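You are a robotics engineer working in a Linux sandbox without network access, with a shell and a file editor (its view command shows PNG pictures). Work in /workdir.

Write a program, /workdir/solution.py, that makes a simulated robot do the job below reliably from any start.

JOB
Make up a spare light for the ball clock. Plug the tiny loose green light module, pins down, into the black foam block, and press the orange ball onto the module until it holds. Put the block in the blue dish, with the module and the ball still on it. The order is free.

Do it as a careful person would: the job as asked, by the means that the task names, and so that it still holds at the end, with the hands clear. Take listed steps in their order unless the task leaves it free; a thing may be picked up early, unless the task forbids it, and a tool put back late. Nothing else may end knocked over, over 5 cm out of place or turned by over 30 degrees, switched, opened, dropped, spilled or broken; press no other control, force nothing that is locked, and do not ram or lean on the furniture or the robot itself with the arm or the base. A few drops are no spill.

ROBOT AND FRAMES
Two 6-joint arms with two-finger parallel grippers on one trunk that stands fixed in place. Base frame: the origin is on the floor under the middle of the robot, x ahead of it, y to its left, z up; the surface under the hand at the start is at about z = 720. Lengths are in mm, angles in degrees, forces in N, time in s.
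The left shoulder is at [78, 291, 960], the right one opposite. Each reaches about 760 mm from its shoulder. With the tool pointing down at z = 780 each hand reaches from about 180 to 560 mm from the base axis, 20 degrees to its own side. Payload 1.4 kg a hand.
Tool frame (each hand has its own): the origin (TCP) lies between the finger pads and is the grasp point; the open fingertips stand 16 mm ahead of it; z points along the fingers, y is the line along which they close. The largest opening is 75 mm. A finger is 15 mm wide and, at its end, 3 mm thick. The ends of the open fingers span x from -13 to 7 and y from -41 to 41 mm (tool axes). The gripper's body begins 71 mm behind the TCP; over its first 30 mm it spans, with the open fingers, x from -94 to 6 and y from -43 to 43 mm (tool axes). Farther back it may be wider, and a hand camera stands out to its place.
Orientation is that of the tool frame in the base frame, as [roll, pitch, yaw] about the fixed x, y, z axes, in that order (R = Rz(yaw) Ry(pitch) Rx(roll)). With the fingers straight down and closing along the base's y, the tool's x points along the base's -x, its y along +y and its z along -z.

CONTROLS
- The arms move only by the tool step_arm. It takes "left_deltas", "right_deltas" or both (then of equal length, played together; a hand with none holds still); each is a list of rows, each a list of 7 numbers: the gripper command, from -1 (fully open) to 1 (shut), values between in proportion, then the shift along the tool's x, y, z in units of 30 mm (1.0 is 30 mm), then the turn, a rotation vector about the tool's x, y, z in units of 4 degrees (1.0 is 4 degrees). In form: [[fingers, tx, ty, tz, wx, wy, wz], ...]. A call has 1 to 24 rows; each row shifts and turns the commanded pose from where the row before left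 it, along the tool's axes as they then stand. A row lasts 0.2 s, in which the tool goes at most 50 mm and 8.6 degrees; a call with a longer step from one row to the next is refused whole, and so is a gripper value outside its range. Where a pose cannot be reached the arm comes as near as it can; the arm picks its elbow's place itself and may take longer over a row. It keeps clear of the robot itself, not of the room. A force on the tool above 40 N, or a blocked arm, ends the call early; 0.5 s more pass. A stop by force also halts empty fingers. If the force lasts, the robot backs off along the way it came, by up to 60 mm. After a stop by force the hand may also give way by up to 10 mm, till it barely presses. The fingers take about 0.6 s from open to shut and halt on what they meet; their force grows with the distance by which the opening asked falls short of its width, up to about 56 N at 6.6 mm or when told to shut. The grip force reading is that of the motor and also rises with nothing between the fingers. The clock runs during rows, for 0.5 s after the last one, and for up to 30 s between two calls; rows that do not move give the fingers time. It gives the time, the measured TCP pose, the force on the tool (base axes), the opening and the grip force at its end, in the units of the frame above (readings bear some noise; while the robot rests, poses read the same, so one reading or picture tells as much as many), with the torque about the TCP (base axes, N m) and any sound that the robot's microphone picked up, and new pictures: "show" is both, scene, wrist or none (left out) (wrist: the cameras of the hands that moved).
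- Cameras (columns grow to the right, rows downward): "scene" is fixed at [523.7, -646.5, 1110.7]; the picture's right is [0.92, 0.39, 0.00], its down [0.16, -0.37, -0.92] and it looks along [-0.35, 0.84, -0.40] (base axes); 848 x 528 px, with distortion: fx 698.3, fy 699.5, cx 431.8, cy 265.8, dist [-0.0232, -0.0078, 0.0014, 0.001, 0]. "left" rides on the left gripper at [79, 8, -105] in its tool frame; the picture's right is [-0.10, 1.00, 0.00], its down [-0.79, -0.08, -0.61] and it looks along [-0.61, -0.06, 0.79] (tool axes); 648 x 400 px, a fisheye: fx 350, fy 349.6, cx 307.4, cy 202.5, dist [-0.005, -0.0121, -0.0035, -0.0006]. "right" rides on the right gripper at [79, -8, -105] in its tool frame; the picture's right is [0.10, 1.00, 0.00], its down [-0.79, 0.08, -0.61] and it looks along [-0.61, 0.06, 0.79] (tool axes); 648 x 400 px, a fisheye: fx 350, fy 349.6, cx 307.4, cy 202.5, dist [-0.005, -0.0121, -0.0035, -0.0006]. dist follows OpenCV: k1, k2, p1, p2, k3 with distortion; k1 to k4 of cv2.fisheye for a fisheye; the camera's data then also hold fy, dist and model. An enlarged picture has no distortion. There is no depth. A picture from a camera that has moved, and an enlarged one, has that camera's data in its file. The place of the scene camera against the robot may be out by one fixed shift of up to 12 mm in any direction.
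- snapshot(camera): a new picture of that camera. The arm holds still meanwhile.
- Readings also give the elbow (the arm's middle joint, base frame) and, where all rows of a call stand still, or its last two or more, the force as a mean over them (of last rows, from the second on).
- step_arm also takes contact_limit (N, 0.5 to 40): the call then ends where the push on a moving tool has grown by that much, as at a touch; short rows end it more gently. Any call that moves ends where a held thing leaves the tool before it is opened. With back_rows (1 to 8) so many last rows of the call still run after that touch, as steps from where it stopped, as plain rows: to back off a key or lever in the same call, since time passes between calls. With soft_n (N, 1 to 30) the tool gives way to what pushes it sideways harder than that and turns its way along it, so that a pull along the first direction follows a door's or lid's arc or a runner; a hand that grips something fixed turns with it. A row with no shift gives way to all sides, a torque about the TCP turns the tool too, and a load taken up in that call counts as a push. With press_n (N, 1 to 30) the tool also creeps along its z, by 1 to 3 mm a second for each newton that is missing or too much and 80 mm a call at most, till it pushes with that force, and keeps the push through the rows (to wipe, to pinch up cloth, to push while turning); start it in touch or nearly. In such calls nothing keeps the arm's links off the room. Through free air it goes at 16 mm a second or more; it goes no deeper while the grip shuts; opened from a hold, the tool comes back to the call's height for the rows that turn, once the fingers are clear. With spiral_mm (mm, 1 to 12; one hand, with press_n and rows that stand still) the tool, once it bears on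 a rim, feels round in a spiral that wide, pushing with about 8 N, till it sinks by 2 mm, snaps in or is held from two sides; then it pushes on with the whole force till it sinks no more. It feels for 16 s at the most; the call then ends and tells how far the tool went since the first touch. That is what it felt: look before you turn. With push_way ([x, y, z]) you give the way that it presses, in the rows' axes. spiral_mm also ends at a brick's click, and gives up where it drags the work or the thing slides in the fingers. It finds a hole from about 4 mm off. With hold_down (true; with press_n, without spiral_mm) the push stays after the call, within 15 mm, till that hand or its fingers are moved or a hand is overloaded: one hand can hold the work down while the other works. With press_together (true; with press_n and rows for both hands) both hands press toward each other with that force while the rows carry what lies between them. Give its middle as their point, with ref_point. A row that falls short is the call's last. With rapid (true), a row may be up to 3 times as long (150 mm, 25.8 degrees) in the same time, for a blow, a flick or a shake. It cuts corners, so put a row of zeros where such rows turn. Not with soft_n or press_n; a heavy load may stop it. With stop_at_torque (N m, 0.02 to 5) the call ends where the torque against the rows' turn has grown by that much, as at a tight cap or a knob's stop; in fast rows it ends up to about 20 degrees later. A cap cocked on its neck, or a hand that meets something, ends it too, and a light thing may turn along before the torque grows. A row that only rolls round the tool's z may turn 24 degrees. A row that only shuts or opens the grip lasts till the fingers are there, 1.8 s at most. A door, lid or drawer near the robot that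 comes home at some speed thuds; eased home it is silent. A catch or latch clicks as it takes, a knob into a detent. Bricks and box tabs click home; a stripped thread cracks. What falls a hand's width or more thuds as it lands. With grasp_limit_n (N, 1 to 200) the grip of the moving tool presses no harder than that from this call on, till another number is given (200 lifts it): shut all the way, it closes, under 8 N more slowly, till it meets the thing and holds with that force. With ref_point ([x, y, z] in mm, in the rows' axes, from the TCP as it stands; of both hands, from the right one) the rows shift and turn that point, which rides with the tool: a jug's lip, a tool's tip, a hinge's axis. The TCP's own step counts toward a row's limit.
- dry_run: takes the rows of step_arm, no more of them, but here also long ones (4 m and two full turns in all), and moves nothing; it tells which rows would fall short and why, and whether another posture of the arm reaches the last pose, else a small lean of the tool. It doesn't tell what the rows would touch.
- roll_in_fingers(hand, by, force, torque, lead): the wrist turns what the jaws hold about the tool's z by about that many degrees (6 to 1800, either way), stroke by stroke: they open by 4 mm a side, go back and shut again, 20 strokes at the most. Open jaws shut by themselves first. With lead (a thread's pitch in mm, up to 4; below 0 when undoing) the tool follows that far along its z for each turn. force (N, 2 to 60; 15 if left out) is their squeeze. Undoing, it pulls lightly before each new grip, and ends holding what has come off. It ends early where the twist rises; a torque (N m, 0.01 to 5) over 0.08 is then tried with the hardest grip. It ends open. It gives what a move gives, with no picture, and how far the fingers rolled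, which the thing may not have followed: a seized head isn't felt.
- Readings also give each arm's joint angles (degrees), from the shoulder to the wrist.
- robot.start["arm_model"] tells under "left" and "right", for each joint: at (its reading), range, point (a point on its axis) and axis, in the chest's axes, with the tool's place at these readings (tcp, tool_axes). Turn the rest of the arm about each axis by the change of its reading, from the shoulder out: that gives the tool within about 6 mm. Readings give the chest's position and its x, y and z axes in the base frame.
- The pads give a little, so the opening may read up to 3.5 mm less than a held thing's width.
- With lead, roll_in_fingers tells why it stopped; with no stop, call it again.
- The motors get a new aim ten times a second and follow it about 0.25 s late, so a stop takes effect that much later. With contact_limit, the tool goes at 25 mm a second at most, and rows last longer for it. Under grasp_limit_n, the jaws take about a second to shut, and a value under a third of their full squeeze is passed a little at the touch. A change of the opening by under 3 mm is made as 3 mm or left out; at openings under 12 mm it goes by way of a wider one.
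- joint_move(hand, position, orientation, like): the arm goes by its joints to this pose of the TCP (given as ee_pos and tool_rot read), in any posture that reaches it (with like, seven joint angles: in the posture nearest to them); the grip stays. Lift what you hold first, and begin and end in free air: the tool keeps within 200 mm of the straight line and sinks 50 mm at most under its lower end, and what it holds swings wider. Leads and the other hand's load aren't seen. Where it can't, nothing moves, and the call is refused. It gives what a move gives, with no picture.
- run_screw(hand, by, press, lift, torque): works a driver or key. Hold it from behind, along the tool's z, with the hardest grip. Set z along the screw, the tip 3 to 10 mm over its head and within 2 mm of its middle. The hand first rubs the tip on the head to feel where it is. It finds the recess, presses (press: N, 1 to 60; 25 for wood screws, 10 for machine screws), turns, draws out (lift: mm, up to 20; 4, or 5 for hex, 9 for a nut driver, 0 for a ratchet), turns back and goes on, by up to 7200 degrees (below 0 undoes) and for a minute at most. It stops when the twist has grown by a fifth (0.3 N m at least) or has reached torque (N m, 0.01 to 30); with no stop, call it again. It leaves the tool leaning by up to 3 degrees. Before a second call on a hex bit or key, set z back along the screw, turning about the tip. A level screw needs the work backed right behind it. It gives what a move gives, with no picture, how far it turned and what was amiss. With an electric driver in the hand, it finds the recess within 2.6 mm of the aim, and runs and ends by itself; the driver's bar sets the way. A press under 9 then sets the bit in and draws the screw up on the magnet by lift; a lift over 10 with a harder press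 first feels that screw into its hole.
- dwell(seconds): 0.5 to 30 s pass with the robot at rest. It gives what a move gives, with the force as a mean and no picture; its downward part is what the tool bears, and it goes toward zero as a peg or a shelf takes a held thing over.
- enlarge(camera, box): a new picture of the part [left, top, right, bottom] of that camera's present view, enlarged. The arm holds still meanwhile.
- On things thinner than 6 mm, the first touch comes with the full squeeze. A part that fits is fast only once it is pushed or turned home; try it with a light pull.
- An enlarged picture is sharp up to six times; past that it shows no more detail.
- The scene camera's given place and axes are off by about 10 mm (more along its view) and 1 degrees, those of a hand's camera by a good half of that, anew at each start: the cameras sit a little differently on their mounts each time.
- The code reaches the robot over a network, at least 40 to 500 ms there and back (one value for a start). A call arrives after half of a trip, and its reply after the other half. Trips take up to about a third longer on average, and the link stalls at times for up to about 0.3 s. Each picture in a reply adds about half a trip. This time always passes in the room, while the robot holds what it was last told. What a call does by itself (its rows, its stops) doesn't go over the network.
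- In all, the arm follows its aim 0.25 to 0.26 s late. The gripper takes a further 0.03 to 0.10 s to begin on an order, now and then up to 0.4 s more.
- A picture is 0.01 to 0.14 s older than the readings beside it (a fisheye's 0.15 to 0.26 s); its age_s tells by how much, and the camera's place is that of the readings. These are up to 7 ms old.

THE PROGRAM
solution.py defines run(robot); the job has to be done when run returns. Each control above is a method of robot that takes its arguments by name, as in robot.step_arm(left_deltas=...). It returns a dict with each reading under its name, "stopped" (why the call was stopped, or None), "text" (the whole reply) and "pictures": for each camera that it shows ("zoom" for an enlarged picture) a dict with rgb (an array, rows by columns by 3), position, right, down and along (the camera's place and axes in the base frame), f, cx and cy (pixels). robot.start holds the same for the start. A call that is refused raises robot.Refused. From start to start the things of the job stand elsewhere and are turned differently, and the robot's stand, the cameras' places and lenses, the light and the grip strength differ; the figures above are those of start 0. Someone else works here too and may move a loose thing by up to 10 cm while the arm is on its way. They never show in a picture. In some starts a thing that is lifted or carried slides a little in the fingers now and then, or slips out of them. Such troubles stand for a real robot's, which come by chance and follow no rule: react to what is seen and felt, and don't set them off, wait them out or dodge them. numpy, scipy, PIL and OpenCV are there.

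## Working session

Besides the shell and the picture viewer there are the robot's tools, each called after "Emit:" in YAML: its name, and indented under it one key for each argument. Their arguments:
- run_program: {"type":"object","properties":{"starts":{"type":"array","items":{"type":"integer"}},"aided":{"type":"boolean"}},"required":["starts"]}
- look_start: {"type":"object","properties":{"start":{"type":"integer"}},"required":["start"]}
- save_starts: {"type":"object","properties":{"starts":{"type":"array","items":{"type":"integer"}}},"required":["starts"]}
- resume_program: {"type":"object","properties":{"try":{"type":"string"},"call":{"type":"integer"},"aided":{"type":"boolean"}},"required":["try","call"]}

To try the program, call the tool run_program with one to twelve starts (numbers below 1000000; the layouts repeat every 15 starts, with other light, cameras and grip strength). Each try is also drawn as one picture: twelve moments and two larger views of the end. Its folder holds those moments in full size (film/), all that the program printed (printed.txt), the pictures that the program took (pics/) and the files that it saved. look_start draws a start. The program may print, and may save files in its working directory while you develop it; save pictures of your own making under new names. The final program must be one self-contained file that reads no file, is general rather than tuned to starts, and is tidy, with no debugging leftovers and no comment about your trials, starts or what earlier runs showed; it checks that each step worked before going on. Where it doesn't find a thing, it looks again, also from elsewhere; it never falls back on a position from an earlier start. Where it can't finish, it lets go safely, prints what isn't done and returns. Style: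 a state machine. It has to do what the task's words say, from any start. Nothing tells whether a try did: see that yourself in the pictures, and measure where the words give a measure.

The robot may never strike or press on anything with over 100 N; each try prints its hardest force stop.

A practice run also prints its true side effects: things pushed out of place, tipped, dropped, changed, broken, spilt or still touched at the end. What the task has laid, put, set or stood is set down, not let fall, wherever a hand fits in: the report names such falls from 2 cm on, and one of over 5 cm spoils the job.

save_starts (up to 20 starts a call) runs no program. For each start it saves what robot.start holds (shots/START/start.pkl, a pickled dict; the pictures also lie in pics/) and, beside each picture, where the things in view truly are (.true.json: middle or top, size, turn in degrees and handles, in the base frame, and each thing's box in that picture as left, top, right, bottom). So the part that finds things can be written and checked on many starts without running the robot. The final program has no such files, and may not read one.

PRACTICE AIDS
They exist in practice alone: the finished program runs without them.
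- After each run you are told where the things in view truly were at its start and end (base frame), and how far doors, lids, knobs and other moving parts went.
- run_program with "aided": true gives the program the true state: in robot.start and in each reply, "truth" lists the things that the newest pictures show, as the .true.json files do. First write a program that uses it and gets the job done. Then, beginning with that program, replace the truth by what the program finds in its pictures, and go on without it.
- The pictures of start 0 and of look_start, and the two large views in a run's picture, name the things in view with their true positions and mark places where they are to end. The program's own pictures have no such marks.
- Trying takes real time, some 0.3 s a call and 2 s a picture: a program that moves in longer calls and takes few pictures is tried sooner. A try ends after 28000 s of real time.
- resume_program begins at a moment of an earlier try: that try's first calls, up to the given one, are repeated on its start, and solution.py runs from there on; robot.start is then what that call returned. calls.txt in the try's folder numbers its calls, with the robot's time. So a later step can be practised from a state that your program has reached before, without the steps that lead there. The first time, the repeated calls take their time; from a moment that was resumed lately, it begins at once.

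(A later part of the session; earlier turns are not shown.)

```bash
cd /workdir && cat build.sh && cat src/a_head.py && cat src/c_hand.py
```

```text
#!/bin/bash
cd /workdir
if [ "$1" = final ]; then
  cat src/a_head.py src/b_vision.py src/c_hand.py src/d_job.py | grep -v -E '^\s*(NOTE|TRACE|DEBUG)\(' > solution.py
else
  cat src/a_head.py dev/dbg.py src/b_vision.py src/c_hand.py src/d_job.py dev/tail.py > solution.py
fi
python -m py_compile solution.py && wc -l solution.py
"""Make up a spare clock light: module into the foam block, ball onto the module, block into the dish.

The joint readings are some millimetres and degrees off, so each fine move is steered by the hand
camera: it is calibrated on the fingertips, and the known outline of each part is fitted to its
pictures. Lengths are in mm, angles in degrees, forces in N.
"""
from dataclasses import dataclass
from enum import Enum, auto
from typing import Callable

import cv2
import numpy as np
from scipy.optimize import least_squares
from scipy.spatial.transform import Rotation

UP = np.array([0.0, 0.0, 1.0])
BENCH_Z = 720.0
BENCH_X, BENCH_Y = (150, 700), (-420, 420)

FOAM_SIZE, FOAM_ROUNDING = np.array([50.0, 40.0, 8.0]), 1.6
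BOARD_SIZE = np.array([31.0, 20.0, 3.1])
RING_PLACE, RING_RADIUS, RING_HOLE = (12.8, 7.3), 2.04, 1.12
COLLAR_RADIUS, COLLAR_HEIGHT = 4.05, 2.4
BALL_RADIUS = 20.0
DISH_SIZE = np.array([95.0, 95.0, 22.0])

IDLE_JOINT = 2
JOINT_SLACK = np.array([0.2, 0.7, 0.15, 0.0, 0.1, 0.0])
JOINT_STIFFNESS = np.array([1.4, 1.4, 1.4, 0.35, 0.2, 0.2])

# Where the left hand goes to look over the bench: x, y, z, heading and slant. The right one mirrors it.
LOOKOUTS = ((290, 180, 980, -20, 15), (300, 150, 950, 0, 0), (380, 240, 950, -55, 20), (250, 220, 940, -20, 0))
CARRY_HEIGHT = 40.0
EASY_REACH = 440.0
MOST_SETBACKS = 5
# The dips and twists that work the ball onto the module.
WIGGLE = ([(4, 0)] + [(8, twist) for twist in (0, 8, 16, 8, 0, -8, -16, -8) * 2]
          + [(8, 0), (6, 4), (4, -4), (2, 4), (0, -4), (-2, 4), (0, 0)])

FULL_OPENING = 75.0
# A finger's outline as its hand camera sees it: tool axes, with y counted from the pad.
FINGER = np.array([[7.2, 18.7, -40.0], [6.9, 7.1, -11.8], [6.4, 2.6, 16.0],
                   [6.3, 0.0, 16.0], [-4.8, 0.0, 16.0], [-24.6, 0.0, -8.0]])


# ---------------------------------------------------------------- geometry

def length(vector):
    return float(np.linalg.norm(vector))


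def unit(vectors):
    return vectors / (np.linalg.norm(vectors, axis=-1, keepdims=True) + 1e-12)


def turn(rotation_vector):
    return Rotation.from_rotvec(rotation_vector, degrees=True).as_matrix()


def turn_vector(matrix):
    return Rotation.from_matrix(matrix).as_rotvec(degrees=True)


def turn_onto(start, end):
    """The shortest turn that takes one direction onto another."""
    axis = np.cross(start, end)
    return turn(unit(axis) * np.degrees(np.arctan2(length(axis), np.dot(start, end))))


def wrap(angle, period=360.0):
    return (angle + period / 2) % period - period / 2


def bearing(vector):
    return float(np.degrees(np.arctan2(vector[1], vector[0])))


def ramp(values, zero, one):
    return np.clip((values - zero) / (one - zero), 0, 1)


def lattice(*spans):
    """All points of a grid about zero; each span is (half width, step)."""
    lines = [np.arange(-half, half + 1e-6, step) for half, step in spans]
    return np.stack(np.meshgrid(*lines), -1).reshape(-1, len(spans))


class Pose:
    """A place and its axes (columns). Called on points, it takes them out of its own frame."""

    def __init__(self, at, axes=None):
        self.at = np.array(at, float)
        self.axes = np.eye(3) if axes is None else axes

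    def __call__(self, points):
        return np.asarray(points, float) @ self.axes.T + self.at

    def __matmul__(self, other):
        return Pose(self(other.at), self.axes @ other.axes)

    def inverse(self):
        return Pose(-self.at @ self.axes, self.axes.T)

    def moved(self, shift, rotation_vector=(0, 0, 0)):
        return Pose(self.at + shift, turn(rotation_vector) @ self.axes)

    def turned(self, rotation, pivot):
        return Pose(pivot + rotation @ (self.at - pivot), rotation @ self.axes)

    @property
    def yaw(self):
        return bearing(self.axes[:, 0])

    @property
    def tilt(self):
        return float(np.degrees(np.arccos(np.clip(self.axes[2, 2], -1, 1))))


# ---------------------------------------------------------------- arms

class Setback(Exception):
    """A step did not work out."""


def pointing(heading, slant=0.0):
    """Tool axes with the fingers down, slanted toward the heading, and closing across it."""
    return turn(heading * UP) @ turn([0, 180 - slant, 0])


class Hand:
    """One arm with its gripper and camera."""

    def __init__(self, robot, side):
        self.robot, self.side, self.reply = robot, side, robot.start
        self.model = robot.start["arm_model"][side]
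        self.shoulder = np.add(self.model["point"][0], robot.start["chest position"])
        self.droop = np.eye(3)
        self.command = self.read_pose
        self.eye = self.pose.inverse() @ View(robot.start["pictures"][side]).pose
        self.calibrated = False
        self.grip = 0.0

    def reading(self, name):
        return np.array(self.reply[f"{self.side}_{name}"], float)

    @property
    def read_pose(self):
        return Pose(self.reading("ee_pos"), Rotation.from_euler("xyz", self.reading("tool_rot"), degrees=True).as_matrix())

    @property
    def pose(self):
        return self.corrected(self.read_pose)

    @property
    def opening(self):
        return float(self.reading("width"))

    def lean(self, point):
        """How the tool truly leans against its readings when it is at this point."""
        swing = turn(self.facing(point) * UP)
        return swing @ self.droop @ swing.T

    def corrected(self, pose):
        return Pose(pose.at, self.lean(pose.at) @ pose.axes)

    def level(self, flat):
        """Take a thing that lies flat as a spirit level; gives its pose as seen after that."""
        fix, at = turn_onto(flat.axes[:, 2], UP), self.pose.at
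        swing = turn(self.facing(at) * UP)
        self.droop = swing.T @ fix @ swing @ self.droop
        return flat.turned(fix, at)

    def facing(self, point):
        return bearing(point - self.shoulder)

    def distance(self, points):
        return np.linalg.norm((points - self.shoulder)[..., :2], axis=-1)

    def heading(self, pose):
        ahead = self.facing(pose.at)
        return ahead + wrap(bearing(pose.axes[:, 1]) - 90 - ahead)

    def heading_for(self, pose, period):
        """The easiest of the headings that line up with a thing; in a close call, the present one."""
        easiest = self.facing(pose.at) + 0.15 * (self.heading(self.pose) - self.facing(self.pose.at))
        return easiest + wrap(pose.yaw - easiest, period)

    def bent(self, change):
        """The tool's shift and turn when the joints turn by so much from where they are."""
        model, tools = self.model, []
        for angles in self.reading("joint angles") + np.outer([0, 1], np.insert(change, IDLE_JOINT, 0)):
            link = Pose([0, 0, 0])
            for point, axis, angle in zip(model["point"], model["axis"], angles - model["at"]):
                link = link @ Pose([0, 0, 0]).turned(turn(np.multiply(axis, angle)), point)
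            tools.append(link @ Pose(model["tcp"]))
        return np.append(tools[1].at - tools[0].at, turn_vector(tools[1].axes @ tools[0].axes.T))

    def jacobian(self):
        return np.array([self.bent(change) for change in np.eye(6) / 100]) * 100

    def give(self, push):
        """How far each joint gives under a push straight down."""
        return -push * np.degrees(self.jacobian()[:, 2]) / 1000 / JOINT_STIFFNESS

    def rows(self, path):
        """The rows that lead the command through these poses, and where they leave it."""
        rows, command = [], self.command
        for pose in path:
            step = command.inverse() @ Pose(pose.at, self.lean(pose.at).T @ pose.axes)
            rows.append([self.grip, *map(float, step.at / 30), *map(float, turn_vector(step.axes) / 4)])
            command = command @ Pose(step.at, turn(turn_vector(step.axes)))
        return {f"{self.side}_deltas": rows}, command

    def reaches(self, path):
        return f"{self.side} hand would fall short" not in self.robot.dry_run(**self.rows(path)[0])

    def follow(self, path, **options):
        for first in range(0, len(path), 24):
            rows, command = self.rows(path[first:first + 24])
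            self.reply = self.robot.step_arm(**rows, **options)
            trouble = self.reply["stopped"] or ("out of reach" in self.reply["text"] and "a pose is out of reach")
            self.command = self.read_pose if trouble else command
            TRACE(self, rows, options)
            if trouble:
                raise Setback(trouble)

    def move(self, target, speed=120.0):
        start = self.corrected(self.command)
        swing = self.heading(target) - self.heading(start)
        rest = turn_vector(start.axes.T @ turn(-swing * UP) @ target.axes)
        count = int(np.ceil(max(length(target.at - start.at) / (0.2 * speed), np.hypot(swing, length(rest)) / 6, 1)))
        self.follow([Pose(start.at + share * (target.at - start.at), turn(share * swing * UP) @ start.axes @ turn(share * rest))
                     for share in np.arange(1, count + 1) / count] + [target])

    def nudge(self, target, push=0.0, speed=30.0):
        """Go to a near pose, leading each joint by its slack and by what the push bends it."""
        pose, give = self.pose, self.give(push)
        way = np.linalg.solve(self.jacobian().T, np.append(target.at - pose.at, turn_vector(target.axes @ pose.axes.T)))
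        lead = np.clip(5 * (way + give), -JOINT_SLACK, JOINT_SLACK) + give
        self.move(target.moved(*np.split(self.bent(way + lead) - self.bent(way), 2)), speed)

    def settle(self, target, across, in_height):
        """Nudge the tool until it is within these distances of the target, or five times."""
        aim = target
        for _ in range(5):
            self.nudge(aim)
            miss = target.at - self.pose.at
            if length(miss[:2]) < across and abs(miss[2]) < in_height:
                return
            aim = aim.moved(0.3 * miss)

    def push_along(self, path, push):
        lead = np.split(self.bent(self.give(push)), 2)
        self.follow([pose.moved(*lead) for pose in path])

    def back_off(self, distance):
        self.nudge(self.pose @ Pose([0, 0, -distance]), speed=60)

    def park(self, lookout):
        """Go to a lookout; the joint move there ties the command to a known pose again."""
        x, y, z, heading, slant = lookout
        side = np.sign(self.shoulder[1])
        pose = Pose([x, side * y, z], pointing(side * heading, slant))
        if length(pose.at - self.command.at) < 1:
            return
        self.move(self.corrected(pose), 180)
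        angles = Rotation.from_matrix(pose.axes).as_euler("xyz", degrees=True)
        self.reply = self.robot.joint_move(hand=self.side, position=pose.at.tolist(), orientation=angles.tolist(),
                                           like=self.reading("joint angles").tolist())
        self.command = pose
        TRACE(self, {0: []}, {})

    def stand(self, rows, **options):
        self.follow([self.corrected(self.command)] * rows, **options)

    def open_to(self, opening):
        self.grip = float(np.clip(1 - 2 * opening / FULL_OPENING, -1, 1))
        self.stand(3)

    def shut(self, force):
        self.grip = 1.0
        self.stand(5, grasp_limit_n=force)

    def view_of(self, picture):
        view, tool = View(picture, self.pose @ self.eye), self.pose
        finger = np.vstack([[8, 30, -65], FINGER, [-60, 0, -33], [-60, 30, -70]]) + [0, self.opening / 2, 0]
        for side in (1, -1):
            view.hide(tool(finger * [1, side, 1]), 0.7)
        view.hide(tool([[-38, -80, -38], [-38, 0, -38], [-38, 80, -38], [-38, 80, -110], [-38, -80, -110]]))
        return view

    def snapshot(self):
        return self.view_of(self.robot.snapshot(camera=self.side)["pictures"][self.side])

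    def enlargement(self, point, radius):
        wide = View(self.robot.start["pictures"][self.side], self.pose @ self.eye)
        size = np.array(wide.rgb.shape[1::-1])
        half = np.clip(radius * wide.scale_at(point), 45, 190)
        middle = np.clip(wide.project(point), half, size - half)
        box = [int(edge) for edge in (*(middle - half), *(middle + half))]
        return self.robot.enlarge(camera=self.side, box=box)["pictures"]["zoom"]

    def zoom(self, point, radius):
        return self.view_of(self.enlargement(point, radius))

    def calibrate(self):
        """Find where the camera sits on the hand from where it sees the fingers."""
        view = View(self.enlargement(self.pose([0, 0, -5]), 48), self.pose @ self.eye)
        image, fingers = view.shade((-0.5, -0.3, -0.2)), fingers_outline(self.opening)
        shifts = lattice((20, 1.25), (20, 1.25), (20, 4)) @ view.pose.axes.T
        tool, _ = search(view, image, lambda eye: fingers, self.pose, shifts, [0], 1.4, 0.3)
        tool, support = fit(view, image, lambda eye: fingers, tool, np.array([9, 9, 9, 1, 1, 1]), (2.5, 1.5, 0.8, 0.5))
        NOTE("calibrated", self.side, support, (tool.inverse() @ view.pose).at)
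        if support < 0.6:
            raise Setback(f"the {self.side} camera cannot make out its fingers")
        self.eye, self.calibrated = tool.inverse() @ view.pose, True
```

```bash
cd /workdir && cat src/d_job.py && cat dev/dbg.py dev/tail.py
```

```text
# ---------------------------------------------------------------- handling

@dataclass(frozen=True)
class Grasp:
    hold: tuple      # the thing's origin in the tool frame
    period: float    # the turn after which the same grasp serves again
    opening: float
    force: float
    width: float     # a smaller opening means that the thing is not held


GRASPS = {FOAM: Grasp((0, 0, 9), 90, 68, 7, 28),
          MODULE: Grasp((0, 0, 13.3), 180, 31, 15, 17),
          BALL: Grasp((-3, 0, 6), 1, 58, 7, 28)}


def apart(points, other):
    return np.linalg.norm((points - other)[..., :2], axis=-1)


def off_track(point, start, end):
    """How far a point lies beside the straight way from start to end."""
    way = (end - start) * [1, 1, 0]
    share = np.clip(np.sum((point - start) * way, -1, keepdims=True) / (np.sum(way * way, -1, keepdims=True) + 1e-9), 0, 1)
    return apart(start + share * way, point)


class Workbench:
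    """What is known about the things, and the ways of looking at, carrying and joining them."""

    def __init__(self, robot):
        self.robot = robot
        self.hands = [Hand(robot, side) for side in ("left", "right")]
        self.hand = self.hands[0]
        self.places = {}        # where each thing was last seen at rest
        self.stack = [FOAM]     # the parts that hold together, from the bottom up
        self.held = None        # the thing between the fingers
        self.hold = None        # its pose in the tool frame
        self.pickup = None      # the tool's readings where it was taken

    def base(self, thing):
        """How high over the bench a thing rests."""
        return sum(part.height for part in self.stack[:self.stack.index(thing)]) if thing in self.stack else 0.0

    def nearest_hand(self, *points):
        return min(self.hands, key=lambda hand: hand.distance(np.array(points)).max())

    # ---- looking

    def locate(self, things):
        """Find things roughly, by what the three cameras agree on."""
        views = [hand.snapshot() for hand in self.hands] + [View(self.robot.snapshot(camera="scene")["pictures"]["scene"])]
        for thing in things:
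            hits = [hit for hit in (spot(view, thing, base=self.base(thing)) for view in views) if hit[0]]
            NOTE("locate", thing.name, [(pose.at[:2], round(score, 2)) for pose, score in hits])
            groups = [[hit for hit in hits if apart(hit[0].at, pose.at) < 70] for pose, _ in hits]
            group = max(groups, key=lambda group: sum(score for _, score in group), default=[])
            if sum(score for _, score in group) < 0.85:
                raise Setback(f"the {thing.name} is not in sight")
            self.places[thing] = Pose(np.mean([pose.at for pose, _ in group], 0), max(group, key=lambda hit: hit[1])[0].axes)

    def held_outline(self, eye):
        if self.held is BALL:
            return ball_outline(eye, min(1.0, (self.hand.opening + 0.6) / (2 * BALL_RADIUS)))
        return self.held.sharp_outline(eye)

    def past_load(self, view):
        """The view with what the hand carries ruled out."""
        if self.held:
            pose = self.hand.pose @ self.hold
            view.hide(pose(self.held.outline(pose.inverse()(view.pose.at))[:, 0]))
        return view

    def sight(self, thing):
        """Look at a thing from close by with the working hand; gives how far it is from where it was thought to be."""
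        hand, guess = self.hand, self.places[thing]
        pose, _ = spot(self.past_load(hand.snapshot()), thing, guess.at, base=guess.at[2] - thing.height - BENCH_Z)
        pose = pose and measure(self.past_load(hand.zoom(pose.at, thing.radius + 8)), thing, pose, 5 if thing is MODULE else 2)
        if pose is None:
            self.locate([thing])
            return np.inf
        self.places[thing] = hand.level(pose) if thing is MODULE else pose
        return apart(pose.at, guess.at)

    def check_hold(self, view=None):
        """Make sure that the thing is still between the fingers, and measure how it sits there."""
        hand, pose = self.hand, self.hand.pose @ self.hold
        if hand.opening < GRASPS[self.held].width:
            raise Setback(f"the {self.held.name} is not between the fingers")
        if self.held is not FOAM:
            pose = measure(view or hand.zoom(pose.at, 30), self.held, pose, 0.01 if self.held is BALL else 5, self.held_outline)
            if pose is None:
                raise Setback(f"the {self.held.name} has shifted in the fingers")
            self.hold = hand.pose.inverse() @ pose
            NOTE("hold", self.hold.at, turn_vector(self.hold.axes))

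    def foam_under_hand(self, guess):
        """Measure the held part and the foam block below it in one picture; gives the block's pose, or None."""
        view = self.hand.zoom((guess.at + self.hand.pose(self.hold.at)) / 2, 44)
        self.check_hold(view)
        return measure(self.past_load(view), FOAM, guess, 0.4)

    # ---- carrying

    def grasp_pose(self, thing, slant, at=None):
        pose, grasp = self.places[thing], GRASPS[thing]
        heading = self.hand.heading_for(pose, grasp.period)
        at = pose.at if at is None else at
        axes = pointing(heading + self.hand.facing(at) - self.hand.facing(pose.at), slant)
        return Pose(at - axes @ grasp.hold, axes)

    def least_slant(self, thing, goal):
        """The most upright grasp that leaves some reach to spare, both where the thing is and at its goal."""
        hand, at = self.hand, self.places[thing].at
        for slant in range(0, 46, 5):
            ends = [self.grasp_pose(thing, slant, end) for end in (at, np.append(goal[:2], at[2]))]
            beyond = [end.moved(turn(hand.facing(end.at) * UP) @ [35, 0, CARRY_HEIGHT]) for end in ends]
            if hand.reaches([ends[0] @ Pose([0, 0, -90])] + beyond):
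                return slant
        raise Setback(f"the {thing.name} is out of reach")

    def close_in(self, thing, slant):
        """Bring the open fingers round a thing, looking at it on the way; false if it was not where it seemed."""
        hand = self.hand
        for gap, tolerance in ((90, 50), (45, 12)):
            hand.move(self.grasp_pose(thing, slant) @ Pose([0, 0, -gap]))
            if self.sight(thing) > tolerance:
                return False
        hand.open_to(GRASPS[thing].opening)
        hand.settle(self.grasp_pose(thing, slant) @ Pose([0, 0, -10 - thing.height]), 2, 3)
        if self.sight(thing) > 7:
            return False
        hand.settle(self.grasp_pose(thing, slant) @ Pose([0, 0, -5]), 1.5, 3)
        hand.settle(self.grasp_pose(thing, slant), 2.5, 0.8 if thing is MODULE else 2)
        return True

    def pick(self, thing, goal):
        self.hand = hand = self.nearest_hand(self.places[thing].at, goal)
        for _ in range(5):
            slant = self.least_slant(thing, goal)
            NOTE("slant", slant)
            if self.close_in(thing, slant):
                break
            hand.back_off(max(0.0, self.places[thing].at[2] + 80 - hand.pose.at[2]))
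        else:
            raise Setback(f"the hand cannot get to the {thing.name}")
        hand.shut(GRASPS[thing].force)
        self.held, self.pickup = thing, hand.read_pose
        axes = hand.pose.axes if thing is BALL else turn(hand.heading(hand.pose) * UP)
        self.hold = hand.pose.inverse() @ Pose(self.places[thing].at, axes)
        self.check_hold()

    def carrying_to(self, point):
        """The tool's pose that has the held thing at this point, as upright as it was taken."""
        hand = self.hand
        swing = hand.facing(point) - hand.facing(self.pickup(self.hold.at))
        axes = hand.lean(point) @ turn(swing * UP) @ self.pickup.axes
        return Pose(point - axes @ self.hold.at, axes)

    def carry(self, goal):
        """Take the held thing to over a point, just high enough to clear what is in the way."""
        hand, start = self.hand, self.hand.pose(self.hold.at)
        over_ball = self.held is not BALL and off_track(self.places[BALL].at, start, goal) < 80
        height = self.pickup(self.hold.at)[2] + CARRY_HEIGHT + 18 * over_ball
        if start[2] < height - 12:
            hand.nudge(hand.pose.moved((height - start[2]) * UP))
        hand.move(self.carrying_to(np.append(goal[:2], height)), 70)

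    def bring_to(self, target):
        """Carry the held thing to beside its target, where it does not hide it, and look at that."""
        hand = self.hand
        for _ in range(5):
            at = self.places[target].at
            across = turn(hand.heading(self.carrying_to(at)) * UP)
            side = np.sign((hand.pose.at - at) @ across[:, 1])
            self.carry(at + across @ [15, side * (target.radius + 30), 0])
            self.check_hold()
            if self.sight(target) < 45:
                return
        raise Setback(f"the {target.name} is not where it seemed to be")

    def set_down(self, tool):
        """Lower the held thing to this pose and on until it is borne, then let go of it."""
        hand = self.hand
        hand.settle(tool.moved(8 * UP), 2.5, 4)
        for depth in range(0, 21, 3):
            hand.nudge(tool.moved(-depth * UP), 0.5)
            if hand.pose.at[2] > tool.at[2] - depth + 2.5:
                break
        self.let_go()

    def let_go(self):
        self.held = None
        self.hand.open_to(np.clip(self.hand.opening + 18, 38, 68))
        self.hand.back_off(70)

    def work_spot(self):
        """A free place for the foam block that both hands reach with ease; None if its own place will do."""
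        at = self.places[FOAM].at
        spots = np.vstack([at, lattice((120, 10), (150, 10), (0, 1)) + [360, 0, at[2]]])
        reach = np.max([hand.distance(spots) - 30 * (hand is not self.nearest_hand(self.places[MODULE].at))
                        for hand in self.hands], 0)
        cost = np.maximum(reach - EASY_REACH + 20, 0) + 0.1 * apart(spots, at)
        for thing in (MODULE, BALL, DISH):
            cost += 3 * np.maximum(thing.radius + 75 - apart(spots, self.places[thing].at), 0)
        NOTE("spot", at, cost[0], spots[cost.argmin()], cost.min())
        return spots[cost.argmin()] if cost.min() < cost[0] - 35 else None

    # ---- joining

    def seat(self, foam):
        """Where the held part's origin is when it is home on the block."""
        return foam.at + (MODULE.height + BALL.height * (self.held is BALL)) * UP

    def over_seat(self, foam, shift):
        point = self.seat(foam) + shift
        if self.held is BALL:
            return self.carrying_to(point)
        return Pose(point, turn(self.hand.heading_for(foam, 180) * UP)) @ self.hold.inverse()

    def compare(self, guess):
        """Gives the block's pose, and how far the held part is from its seat on it."""
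        foam = self.foam_under_hand(guess)
        if foam is None:
            raise Setback("the foam block is no longer under the hand")
        gap = self.hand.pose(self.hold.at) - self.seat(foam)
        NOTE("gap", gap @ turn(self.hand.facing(foam.at) * UP))
        return foam, gap

    def join(self, foam, hover, push_home):
        """Land the held part on the block and push it home, until a light pull lifts the block with it."""
        hand, trim = self.hand, np.zeros(3)
        for attempt in range(14):
            hand.settle(self.over_seat(foam, hover * UP), 1.5, 2)
            rest, (foam, gap) = foam, self.compare(foam)
            if length(gap * [0.5, 0.5, 1]) < 2.5 and foam.at[2] > rest.at[2] + 3:
                self.stack.append(self.held)
                self.places[self.held] = Pose(self.seat(rest), rest.axes)
                self.places[FOAM] = rest
                return self.set_down(self.over_seat(rest, 0))
            hand.nudge(self.over_seat(foam, trim), 0.8)
            foam, gap = self.compare(foam)
            trim = np.clip(trim - 0.3 * gap * [1, 1, 0], -2, 2)
            foam = push_home(foam, gap, 6 + attempt / 2)
        raise Setback(f"the {self.held.name} does not go home")

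    def push_module_home(self, foam, gap, push):
        if length(gap[:2]) < 1.5:
            self.hand.push_along([self.hand.pose] * 4, 1.5 * push)
        return foam

    def work_ball_home(self, foam, gap, push):
        """The hole fits the lamp's collar closely: dip its overhanging side beside the collar, draw that
        against the collar while twisting, and set the ball upright over it."""
        hand = self.hand
        for _ in range(3):
            if not 1.1 < gap[2] < 3.2:
                break
            tool = self.carrying_to(hand.pose(self.hold.at))
            hole, over = tool(self.hold.at) - BALL_RADIUS * UP, unit(gap * [1, 1, 0])
            hand.push_along([tool.turned(turn(dip * np.cross(UP, over)) @ turn(twist * UP), hole).moved(-5 * over)
                             for dip, twist in WIGGLE], push)
            foam, gap = self.compare(foam)
        return foam


# ---------------------------------------------------------------- state machine

class State(Enum):
    SURVEY = auto()
    FETCH_FOAM = auto()
    PICK_MODULE = auto()
    PLUG_MODULE = auto()
    PICK_BALL = auto()
    PRESS_BALL = auto()
    PICK_LIGHT = auto()
    PUT_IN_DISH = auto()
    CHECK = auto()
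    RECOVER = auto()
    DONE = auto()
    GIVE_UP = auto()


class Job(Workbench):
    """Each state is the method of its name; it checks its own work and gives the next state."""

    def __init__(self, robot):
        super().__init__(robot)
        self.setbacks = 0
        self.fetched = False

    def survey(self):
        for hand in sorted(self.hands, key=lambda hand: hand is not self.hand):
            hand.park(LOOKOUTS[self.setbacks % len(LOOKOUTS)])
            if not hand.calibrated:
                hand.calibrate()
        self.locate([thing for thing in (FOAM, MODULE, BALL, DISH) if thing not in self.stack[:-1]])
        if BALL in self.stack:
            return State.PICK_LIGHT
        if MODULE in self.stack:
            return State.PICK_BALL
        return State.PICK_MODULE if self.fetched or self.work_spot() is None else State.FETCH_FOAM

    def fetch_foam(self):
        spot = self.work_spot()
        self.pick(FOAM, spot)
        self.carry(spot)
        self.set_down(self.carrying_to(np.append(spot[:2], self.places[FOAM].at[2])))
        self.fetched = True
        return State.SURVEY

    def pick_module(self):
        self.pick(MODULE, self.places[FOAM].at)
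        return State.PLUG_MODULE

    def plug_module(self):
        self.bring_to(FOAM)
        foam = self.places[FOAM]
        self.hand.move(self.over_seat(foam, 25 * UP), 70)
        self.hand.settle(self.over_seat(foam, 14 * UP), 3, 4)
        self.join(self.compare(foam)[0], 7, self.push_module_home)
        return State.SURVEY

    def pick_ball(self):
        self.pick(BALL, self.places[MODULE].at)
        return State.PRESS_BALL

    def press_ball(self):
        self.bring_to(MODULE)
        foam = self.places[MODULE].moved(-MODULE.height * UP)
        self.carry(foam.at)
        self.hand.settle(self.over_seat(foam, 14 * UP), 3, 4)
        self.hand.shut(25)
        self.join(self.compare(foam)[0], 11, self.work_ball_home)
        return State.SURVEY

    def pick_light(self):
        self.pick(BALL, self.places[DISH].at)
        self.hand.shut(20)
        return State.PUT_IN_DISH

    def put_in_dish(self):
        self.bring_to(DISH)
        dish = self.places[DISH]
        self.carry(dish.at)
        self.set_down(self.carrying_to(dish.at + (self.base(BALL) + BALL.height + 1 - DISH.height) * UP))
        return State.CHECK

    def check(self):
        self.hand.back_off(50)
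        self.places[BALL] = self.places[DISH].moved(10 * UP)
        self.sight(DISH)
        self.sight(BALL)
        NOTE("check", self.places[BALL].at - self.places[DISH].at)
        return State.DONE

    def recover(self):
        """Put back whatever is still held, get clear and take a fresh look."""
        hand = self.hand
        hand.stand(10)
        if self.held and hand.opening > GRASPS[self.held].width:
            self.carry(self.pickup(self.hold.at))
            self.set_down(hand.corrected(self.pickup))
        elif hand.pose.at[2] < BENCH_Z + 120:
            self.let_go()
        return State.SURVEY

    def run(self):
        state = State.SURVEY
        while state not in (State.DONE, State.GIVE_UP):
            try:
                NOTE("STATE", state.name)
                state = getattr(self, state.name.lower())()
            except (Setback, self.robot.Refused) as trouble:
                print(f"{state.name}: {trouble}")
                self.setbacks += 1
                state = State.RECOVER if self.setbacks < MOST_SETBACKS else State.GIVE_UP
        print(state.name)


def run(robot):
    Job(robot).run()
np.set_printoptions(precision=1,suppress=True,linewidth=200)
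_N=[0]; _F=[]; _T={}; _O=open('trace.txt','w',buffering=1)
def NOTE(*a): print(*a,file=_O)
def DEBUG(v,th,outline,pose,sup):
    im=cv2.cvtColor((255*(v.rgb/255.)**.7).astype('u1'),cv2.COLOR_RGB2BGR)
    uv=v.project(pose(outline(pose.inverse()(v.pose.at))).mean(1))
    for p,s in zip(uv,v.shows(uv)):
        if np.abs(p).max()<5000: cv2.circle(im,(int(p[0]*16),int(p[1]*16)),28,(255,0,255) if s else (0,255,255),-1,cv2.LINE_AA,4)
    _N[0]+=1; _F.append((cv2.imencode('.png',v.rgb)[1],v.pose.at,v.pose.axes,v.focal,v.middle,cv2.imencode('.png',v.clear.astype('u1'))[1],th.name,pose.at,pose.axes,sup)); cv2.imwrite(f'fit_{_N[0]:03d}.jpg',im)
    NOTE(f'   fit{_N[0]} {th.name} sup {sup:.2f} at {pose.at} yaw {pose.yaw:.1f} tilt {pose.tilt:.1f}')
def TRUE(r):
    for o in r.get('truth') or []:
        if o['centre'][0]<690 and o['name'] in ('black foam block','light module from the foam block','ping pong ball','blue dish'):
            s=(o['centre'],o.get('yaw'),o.get('tilt'))
            if _T.get(o['name'])!=s: NOTE('      TRUE',o['name'][:12],*s,o.get('foot_top_z'))
            _T[o['name']]=s
def TRACE(h,rows,options):
    r=h.reply
    extra={k:v for k,v in r.items() if not k.startswith(('left_','right_','chest','truth','pict','text','time','stopped')) and 'joints allow' not in k}
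    NOTE(f" {h.side[0]} t{r['time']} n{len(list(rows.values())[0])} at{h.pose.at} lead{h.command.at-h.pose.at} Fz{h.reading('wrist_force')[2]} w{h.opening} g{h.reading('gripper_force')}",options or '',r['stopped'] or '',extra or '')
    TRUE(r)
_run=run
def run(robot):
    TRUE(robot.start)
    try: _run(robot)
    finally:
        import pickle; pickle.dump(_F,open('fits.pkl','wb'))
```

```bash
cd /workdir && cat src/b_vision.py
```

```text
# ---------------------------------------------------------------- outlines
# An outline is an array of short segments that run clockwise round a thing as the camera sees it.

def line(start, end, count, trim=0.1):
    share = np.linspace(trim, 1 - trim, count + 1)[:, None]
    points = np.asarray(start) * (1 - share) + np.asarray(end) * share
    return np.stack([points[:-1], points[1:]], 1)


def circle(middle, radius, count, facing=UP):
    angle = np.linspace(0, -2 * np.pi, count + 1)
    points = radius / np.cos(np.pi / count) * np.column_stack([np.cos(angle), np.sin(angle), 0 * angle])
    points = points @ turn_onto(UP, facing).T + middle
    return np.stack([points[:-1], points[1:]], 1)


def box_outline(size, eye, rounding=0.0, trim=0.08):
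    """A box with rounded edges and its origin in the middle of its top."""
    core = size - 2 * rounding
    corners = np.array([[1, 1, 0], [1, -1, 0], [-1, -1, 0], [-1, 1, 0], [1, 1, 0]]) * core / 2
    sides = []
    for start, end in zip(corners[:-1], corners[1:]):
        drop = (rounding + core[2] * (np.dot(eye - start, start + end) > 0)) * UP
        offset = rounding * unit(np.cross(eye - start + drop, end - start)) - drop
        sides.append(line(start + offset, end + offset, 14, trim))
    return np.concatenate(sides)


def foam_outline(eye):
    return box_outline(FOAM_SIZE, eye, FOAM_ROUNDING)


def board_outline(eye):
    return box_outline(BOARD_SIZE * [1, 1, 0], eye)


def dish_outline(eye):
    return box_outline(DISH_SIZE * [1, 1, 0.8], eye, trim=0.2)


def marks_outline(eye):
    """The module's white marks: four rings round its holes and the far side of the lamp's collar."""
    parts = []
    for signs in ((1, 1), (1, -1), (-1, -1), (-1, 1)):
        middle = np.append(np.multiply(signs, RING_PLACE), 0)
        parts += [circle(middle, RING_RADIUS, 16), circle(middle, RING_HOLE, 8)[:, ::-1]]
    collar = circle(COLLAR_HEIGHT * UP, COLLAR_RADIUS, 32)
    return np.concatenate(parts + [collar[collar[:, 0, :2] @ eye[:2] < 0]])


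def ball_outline(eye, squash=1.0):
    """A ball, squashed along its y to that share of its width."""
    radii = BALL_RADIUS * np.array([1, squash, 1])
    share = 1 / length(eye / radii) ** 2
    return circle(eye / radii * share, np.sqrt(1 - share), 72, unit(eye / radii)) * radii


def fingers_outline(opening):
    parts = []
    for side in (1, -1):
        corners = ((FINGER + [0, opening / 2, 0]) * [1, side, 1])[::-side]
        for start, end in zip(corners[:-1], corners[1:]):
            parts.append(line(start, end, 2 + int(length(end - start) / 3), 0.12))
    return np.concatenate(parts)


@dataclass(frozen=True)
class Thing:
    name: str
    height: float        # of its origin over what it lies on
    radius: float
    symmetry: float      # the turn after which it looks the same
    likeness: Callable   # 0 to 1, from redness, blueness and brightness against the bench's
    outline: Callable
    sharp_outline: Callable
    contrast: tuple      # weights of log red, green and blue that are high inside it; none: any change counts


def foam_likeness(red, blue, bright):
    return ramp(red, -0.15, -0.3) * ramp(red, -0.85, -0.7) * ramp(blue, 0.1, 0.25) * ramp(bright, 0.4, 0.1)


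def module_likeness(red, blue, bright):
    green_or_white = np.maximum(ramp(red + blue, -0.15, -0.3), ramp(bright, -0.1, 0.2))
    return ramp(red, -0.18, -0.33) * ramp(blue, 0.6, 0.45) * green_or_white


def ball_likeness(red, blue, bright):
    return ramp(red - blue, 0.15, 0.35) * ramp(red, -0.1, 0.05)


def dish_likeness(red, blue, bright):
    return ramp(red, -0.2, -0.45) * ramp(blue, 0.2, 0.45)


FOAM = Thing("foam block", FOAM_SIZE[2], 32, 180, foam_likeness, foam_outline, foam_outline, (-1, 0, 0.5))
MODULE = Thing("light module", BOARD_SIZE[2], 19, 180, module_likeness, board_outline, marks_outline, (0.5, 0, 0.5))
BALL = Thing("ball", BALL_RADIUS, 22, 10, ball_likeness, ball_outline, ball_outline, ())
DISH = Thing("dish", DISH_SIZE[2], 62, 90, dish_likeness, dish_outline, dish_outline, (-1, 0, 0.7))


# ---------------------------------------------------------------- vision

class View:
    """One picture with its camera's model and pose."""

    def __init__(self, picture, pose=None):
        self.rgb = np.asarray(picture["rgb"])
        self.log = np.log(cv2.GaussianBlur(self.rgb.astype(np.float32), (0, 0), 0.8) + 10)
        self.pose = pose or Pose(picture["position"],
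                                 np.column_stack([picture[axis] for axis in ("right", "down", "along")]))
        self.focal = np.array([picture["f"], picture.get("fy", picture["f"])])
        self.middle = np.array([picture["cx"], picture["cy"]])
        self.fisheye, self.dist = picture.get("model") == "fisheye", picture.get("dist")
        self.clear = np.ones(self.rgb.shape[:2], np.float32)

    def project(self, points):
        local = (np.asarray(points, float) - self.pose.at) @ self.pose.axes
        xy = local[..., :2] / np.maximum(local[..., 2:], 1.0)
        square = np.sum(xy * xy, axis=-1, keepdims=True) + 1e-12
        if self.fisheye:
            angle = np.arctan(np.sqrt(square))
            xy = xy / np.sqrt(square) * angle * np.polyval([*self.dist[::-1], 1], angle ** 2)
        elif self.dist is not None:
            xy = xy * np.polyval([self.dist[4], self.dist[1], self.dist[0], 1], np.minimum(square, 1.5))
        return xy * self.focal + self.middle

    def scale_at(self, point):
        return self.focal[0] / length(point - self.pose.at)

    def hide(self, points, margin=1.5):
        """Rule out the part of the picture that this polygon covers."""
        corners = [self.project(points).round().astype(np.int32)]
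        cv2.fillPoly(self.clear, corners, 0)
        cv2.polylines(self.clear, corners, True, 0, 1 + int(2 * margin * self.scale_at(points.mean(0))))

    def shows(self, pixels):
        return sample(self.clear, pixels, cv2.BORDER_CONSTANT) > 0.99

    def shade(self, contrast):
        return self.log @ np.float32(contrast) if contrast else 3 * (self.log - cv2.GaussianBlur(self.log, (0, 0), 4))

    def tints(self):
        """Redness, blueness and brightness of each pixel against the bench's own."""
        tints = self.log @ np.float32([[1, 0, 1 / 3], [-1, -1, 1 / 3], [0, 1, 1 / 3]])
        points = bench_grid(0, 10)
        pixels = self.project(points)
        bench = sample(tints, pixels)[self.shows(pixels)]
        bench = bench[bench[:, 0] >= np.percentile(bench[:, 0], 30)]
        return np.moveaxis(tints - np.median(bench, 0), -1, 0)


def sample(image, pixels, border=cv2.BORDER_REPLICATE):
    grid = np.float32(pixels if pixels.ndim == 3 else pixels[None])
    values = cv2.remap(image, grid, None, cv2.INTER_LINEAR, borderMode=border)
    return values if pixels.ndim == 3 else values[0]


def fall_of(image, inside, outside):
    return np.linalg.norm(inside - outside, axis=-1) if image.ndim == 3 else inside - outside


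def bench_grid(height, step):
    y, x = np.meshgrid(np.arange(*BENCH_Y, step), np.arange(*BENCH_X, step))
    return np.stack([x, y, np.full(x.shape, BENCH_Z + height)], -1)


def outward(ends):
    return unit((ends[:, 1] - ends[:, 0])[:, ::-1] * [1, -1])


def search(view, image, outline, guess, shifts, yaws, gap, cap=1.0):
    """Try an outline at many poses; gives the one where the image falls most from inside to outside."""
    best = (guess, -np.inf)
    for yaw in yaws:
        pose = guess.moved(0, yaw * UP)
        segments = pose(outline(pose.inverse()(view.pose.at))[::2])
        step = outward(view.project(segments)) * max(1.5, gap * view.scale_at(pose.at))
        pixels = view.project(segments.mean(1) + shifts[:, None])
        fall = np.clip(fall_of(image, sample(image, pixels - step), sample(image, pixels + step)) / cap, -1, 1)
        shown = view.shows(pixels)
        scores = (fall * shown).sum(1) / np.maximum(shown.sum(1), 0.8 * shown.sum(1).max() + 1)
        if scores.max() > best[1]:
            best = (pose.moved(shifts[scores.argmax()]), float(scores.max()))
    return best


def find_edges(view, image, segments, reach):
    """For each segment, the steepest fall of the image within so many pixels across it."""
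    ends = view.project(segments)
    middle, normal = ends.mean(1), outward(ends)
    steps = np.arange(-reach - 1.5, reach + 1.6, 0.5)
    across = middle[:, None] + steps[:, None] * normal[:, None]
    along = (ends[:, 1] - ends[:, 0])[:, None]
    profile = np.mean([sample(image, across + share * along) for share in np.linspace(-0.4, 0.4, 7)], 0)
    fall, steps = fall_of(image, profile[:, :-4], profile[:, 4:]), steps[2:-2]
    peak = 1 + np.argmax((fall * (1 - 0.3 * (steps / reach) ** 2))[:, 1:-1], 1)
    before, top, after = (fall[np.arange(len(peak)), peak + k] for k in (-1, 0, 1))
    offset = steps[peak] + np.clip(0.25 * (after - before) / np.maximum(2 * top - before - after, 1e-6), -1, 1)
    shown = view.shows(middle)
    return middle + offset[:, None] * normal, normal, shown, shown & (top > 0.04)


def fit(view, image, outline, guess, slack, reaches):
    """Pull an outline onto the image's edges; `slack` is the guess's doubt in shift and turn.

    Gives the pose and the share of the outline that lies on an edge."""
    change, scale = np.zeros(6), view.scale_at(guess.at)
    for reach in reaches:
        pose = guess.moved(change[:3], change[3:])
        segments = outline(pose.inverse()(view.pose.at))
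        reach = max(2.0, reach * scale)
        edges, normal, shown, found = find_edges(view, image, pose(segments), reach)

        def misses(x):
            return np.sum((view.project(guess.moved(x[:3], x[3:])(segments.mean(1))) - edges) * normal, 1)

        def residuals(x):
            miss = misses(x)[found] / (reach / 5)
            return np.append(np.sign(miss) * np.sqrt(np.log1p(miss ** 2)), 2 * x / slack)

        change = least_squares(residuals, change, x_scale=slack, diff_step=None, max_nfev=25).x
    on_edge = found & (np.abs(misses(change)) < max(1.0, 0.2 * scale))
    return guess.moved(change[:3], change[3:]), on_edge.sum() / max(shown.sum(), 0.35 * len(shown))


def spot(view, thing, near=None, within=150.0, base=0.0):
    """Find a thing in a wide picture by its colour and outline; gives a rough pose and a score."""
    likeness = np.float32(thing.likeness(*view.tints()))
    points = bench_grid(base + thing.height, 2)
    pixels = view.project(points)
    plan = sample(likeness, pixels) * view.shows(pixels)
    blob = cv2.GaussianBlur(plan, (0, 0), thing.radius / 5) - cv2.GaussianBlur(plan, (0, 0), thing.radius / 2)
    peaks = (blob > 0.12) & (blob == cv2.dilate(blob, np.ones((15, 15))))
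    if near is not None:
        peaks &= np.linalg.norm(points[..., :2] - near[:2], axis=-1) < within
    step = thing.radius / 16
    shifts, yaws = lattice((6 * step, step), (6 * step, step), (0, 1)), np.arange(0, thing.symmetry, 10)
    best = (None, 0.0)
    for point in points[peaks][np.argsort(-blob[peaks])[:4]]:
        pose, _ = search(view, likeness, thing.outline, Pose(point), shifts, yaws, 2.5 * step)
        pose, _ = fit(view, likeness, thing.outline, pose, np.array([9, 9, 3, 0.01, 0.01, 9]), (3 * step, step))
        _, score = search(view, likeness, thing.outline, pose, np.zeros((1, 3)), [0], 2.5 * step)
        if score > max(best[1], 0.55):
            best = (pose, score)
    return best


def measure(view, thing, guess, tilt_slack=5.0, outline=None):
    """Fit a thing's sharp outline in an enlarged picture; gives its pose, or None."""
    image, outline = view.shade(thing.contrast), outline or thing.sharp_outline
    across = turn_onto(UP, unit(view.pose.at - guess.at)).T
    grain = 0.4 if thing in (MODULE, BALL) else 1.0
    shifts = lattice((18 * grain, grain), (18 * grain, grain), (12, 4)) @ across
    guess, _ = search(view, image, outline, guess, shifts, [0] if thing is BALL else np.arange(-9, 10, 3), 1.1 * grain, 0.5)
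    slack = np.array([9, 9, 9, tilt_slack, tilt_slack, tilt_slack if thing is BALL else 9])
    pose, support = fit(view, image, outline, guess, slack, grain * np.array([1.8, 1.2, 0.7, 0.45]))
    DEBUG(view, thing, outline, pose, support)
    return pose if support > 0.6 else None
```

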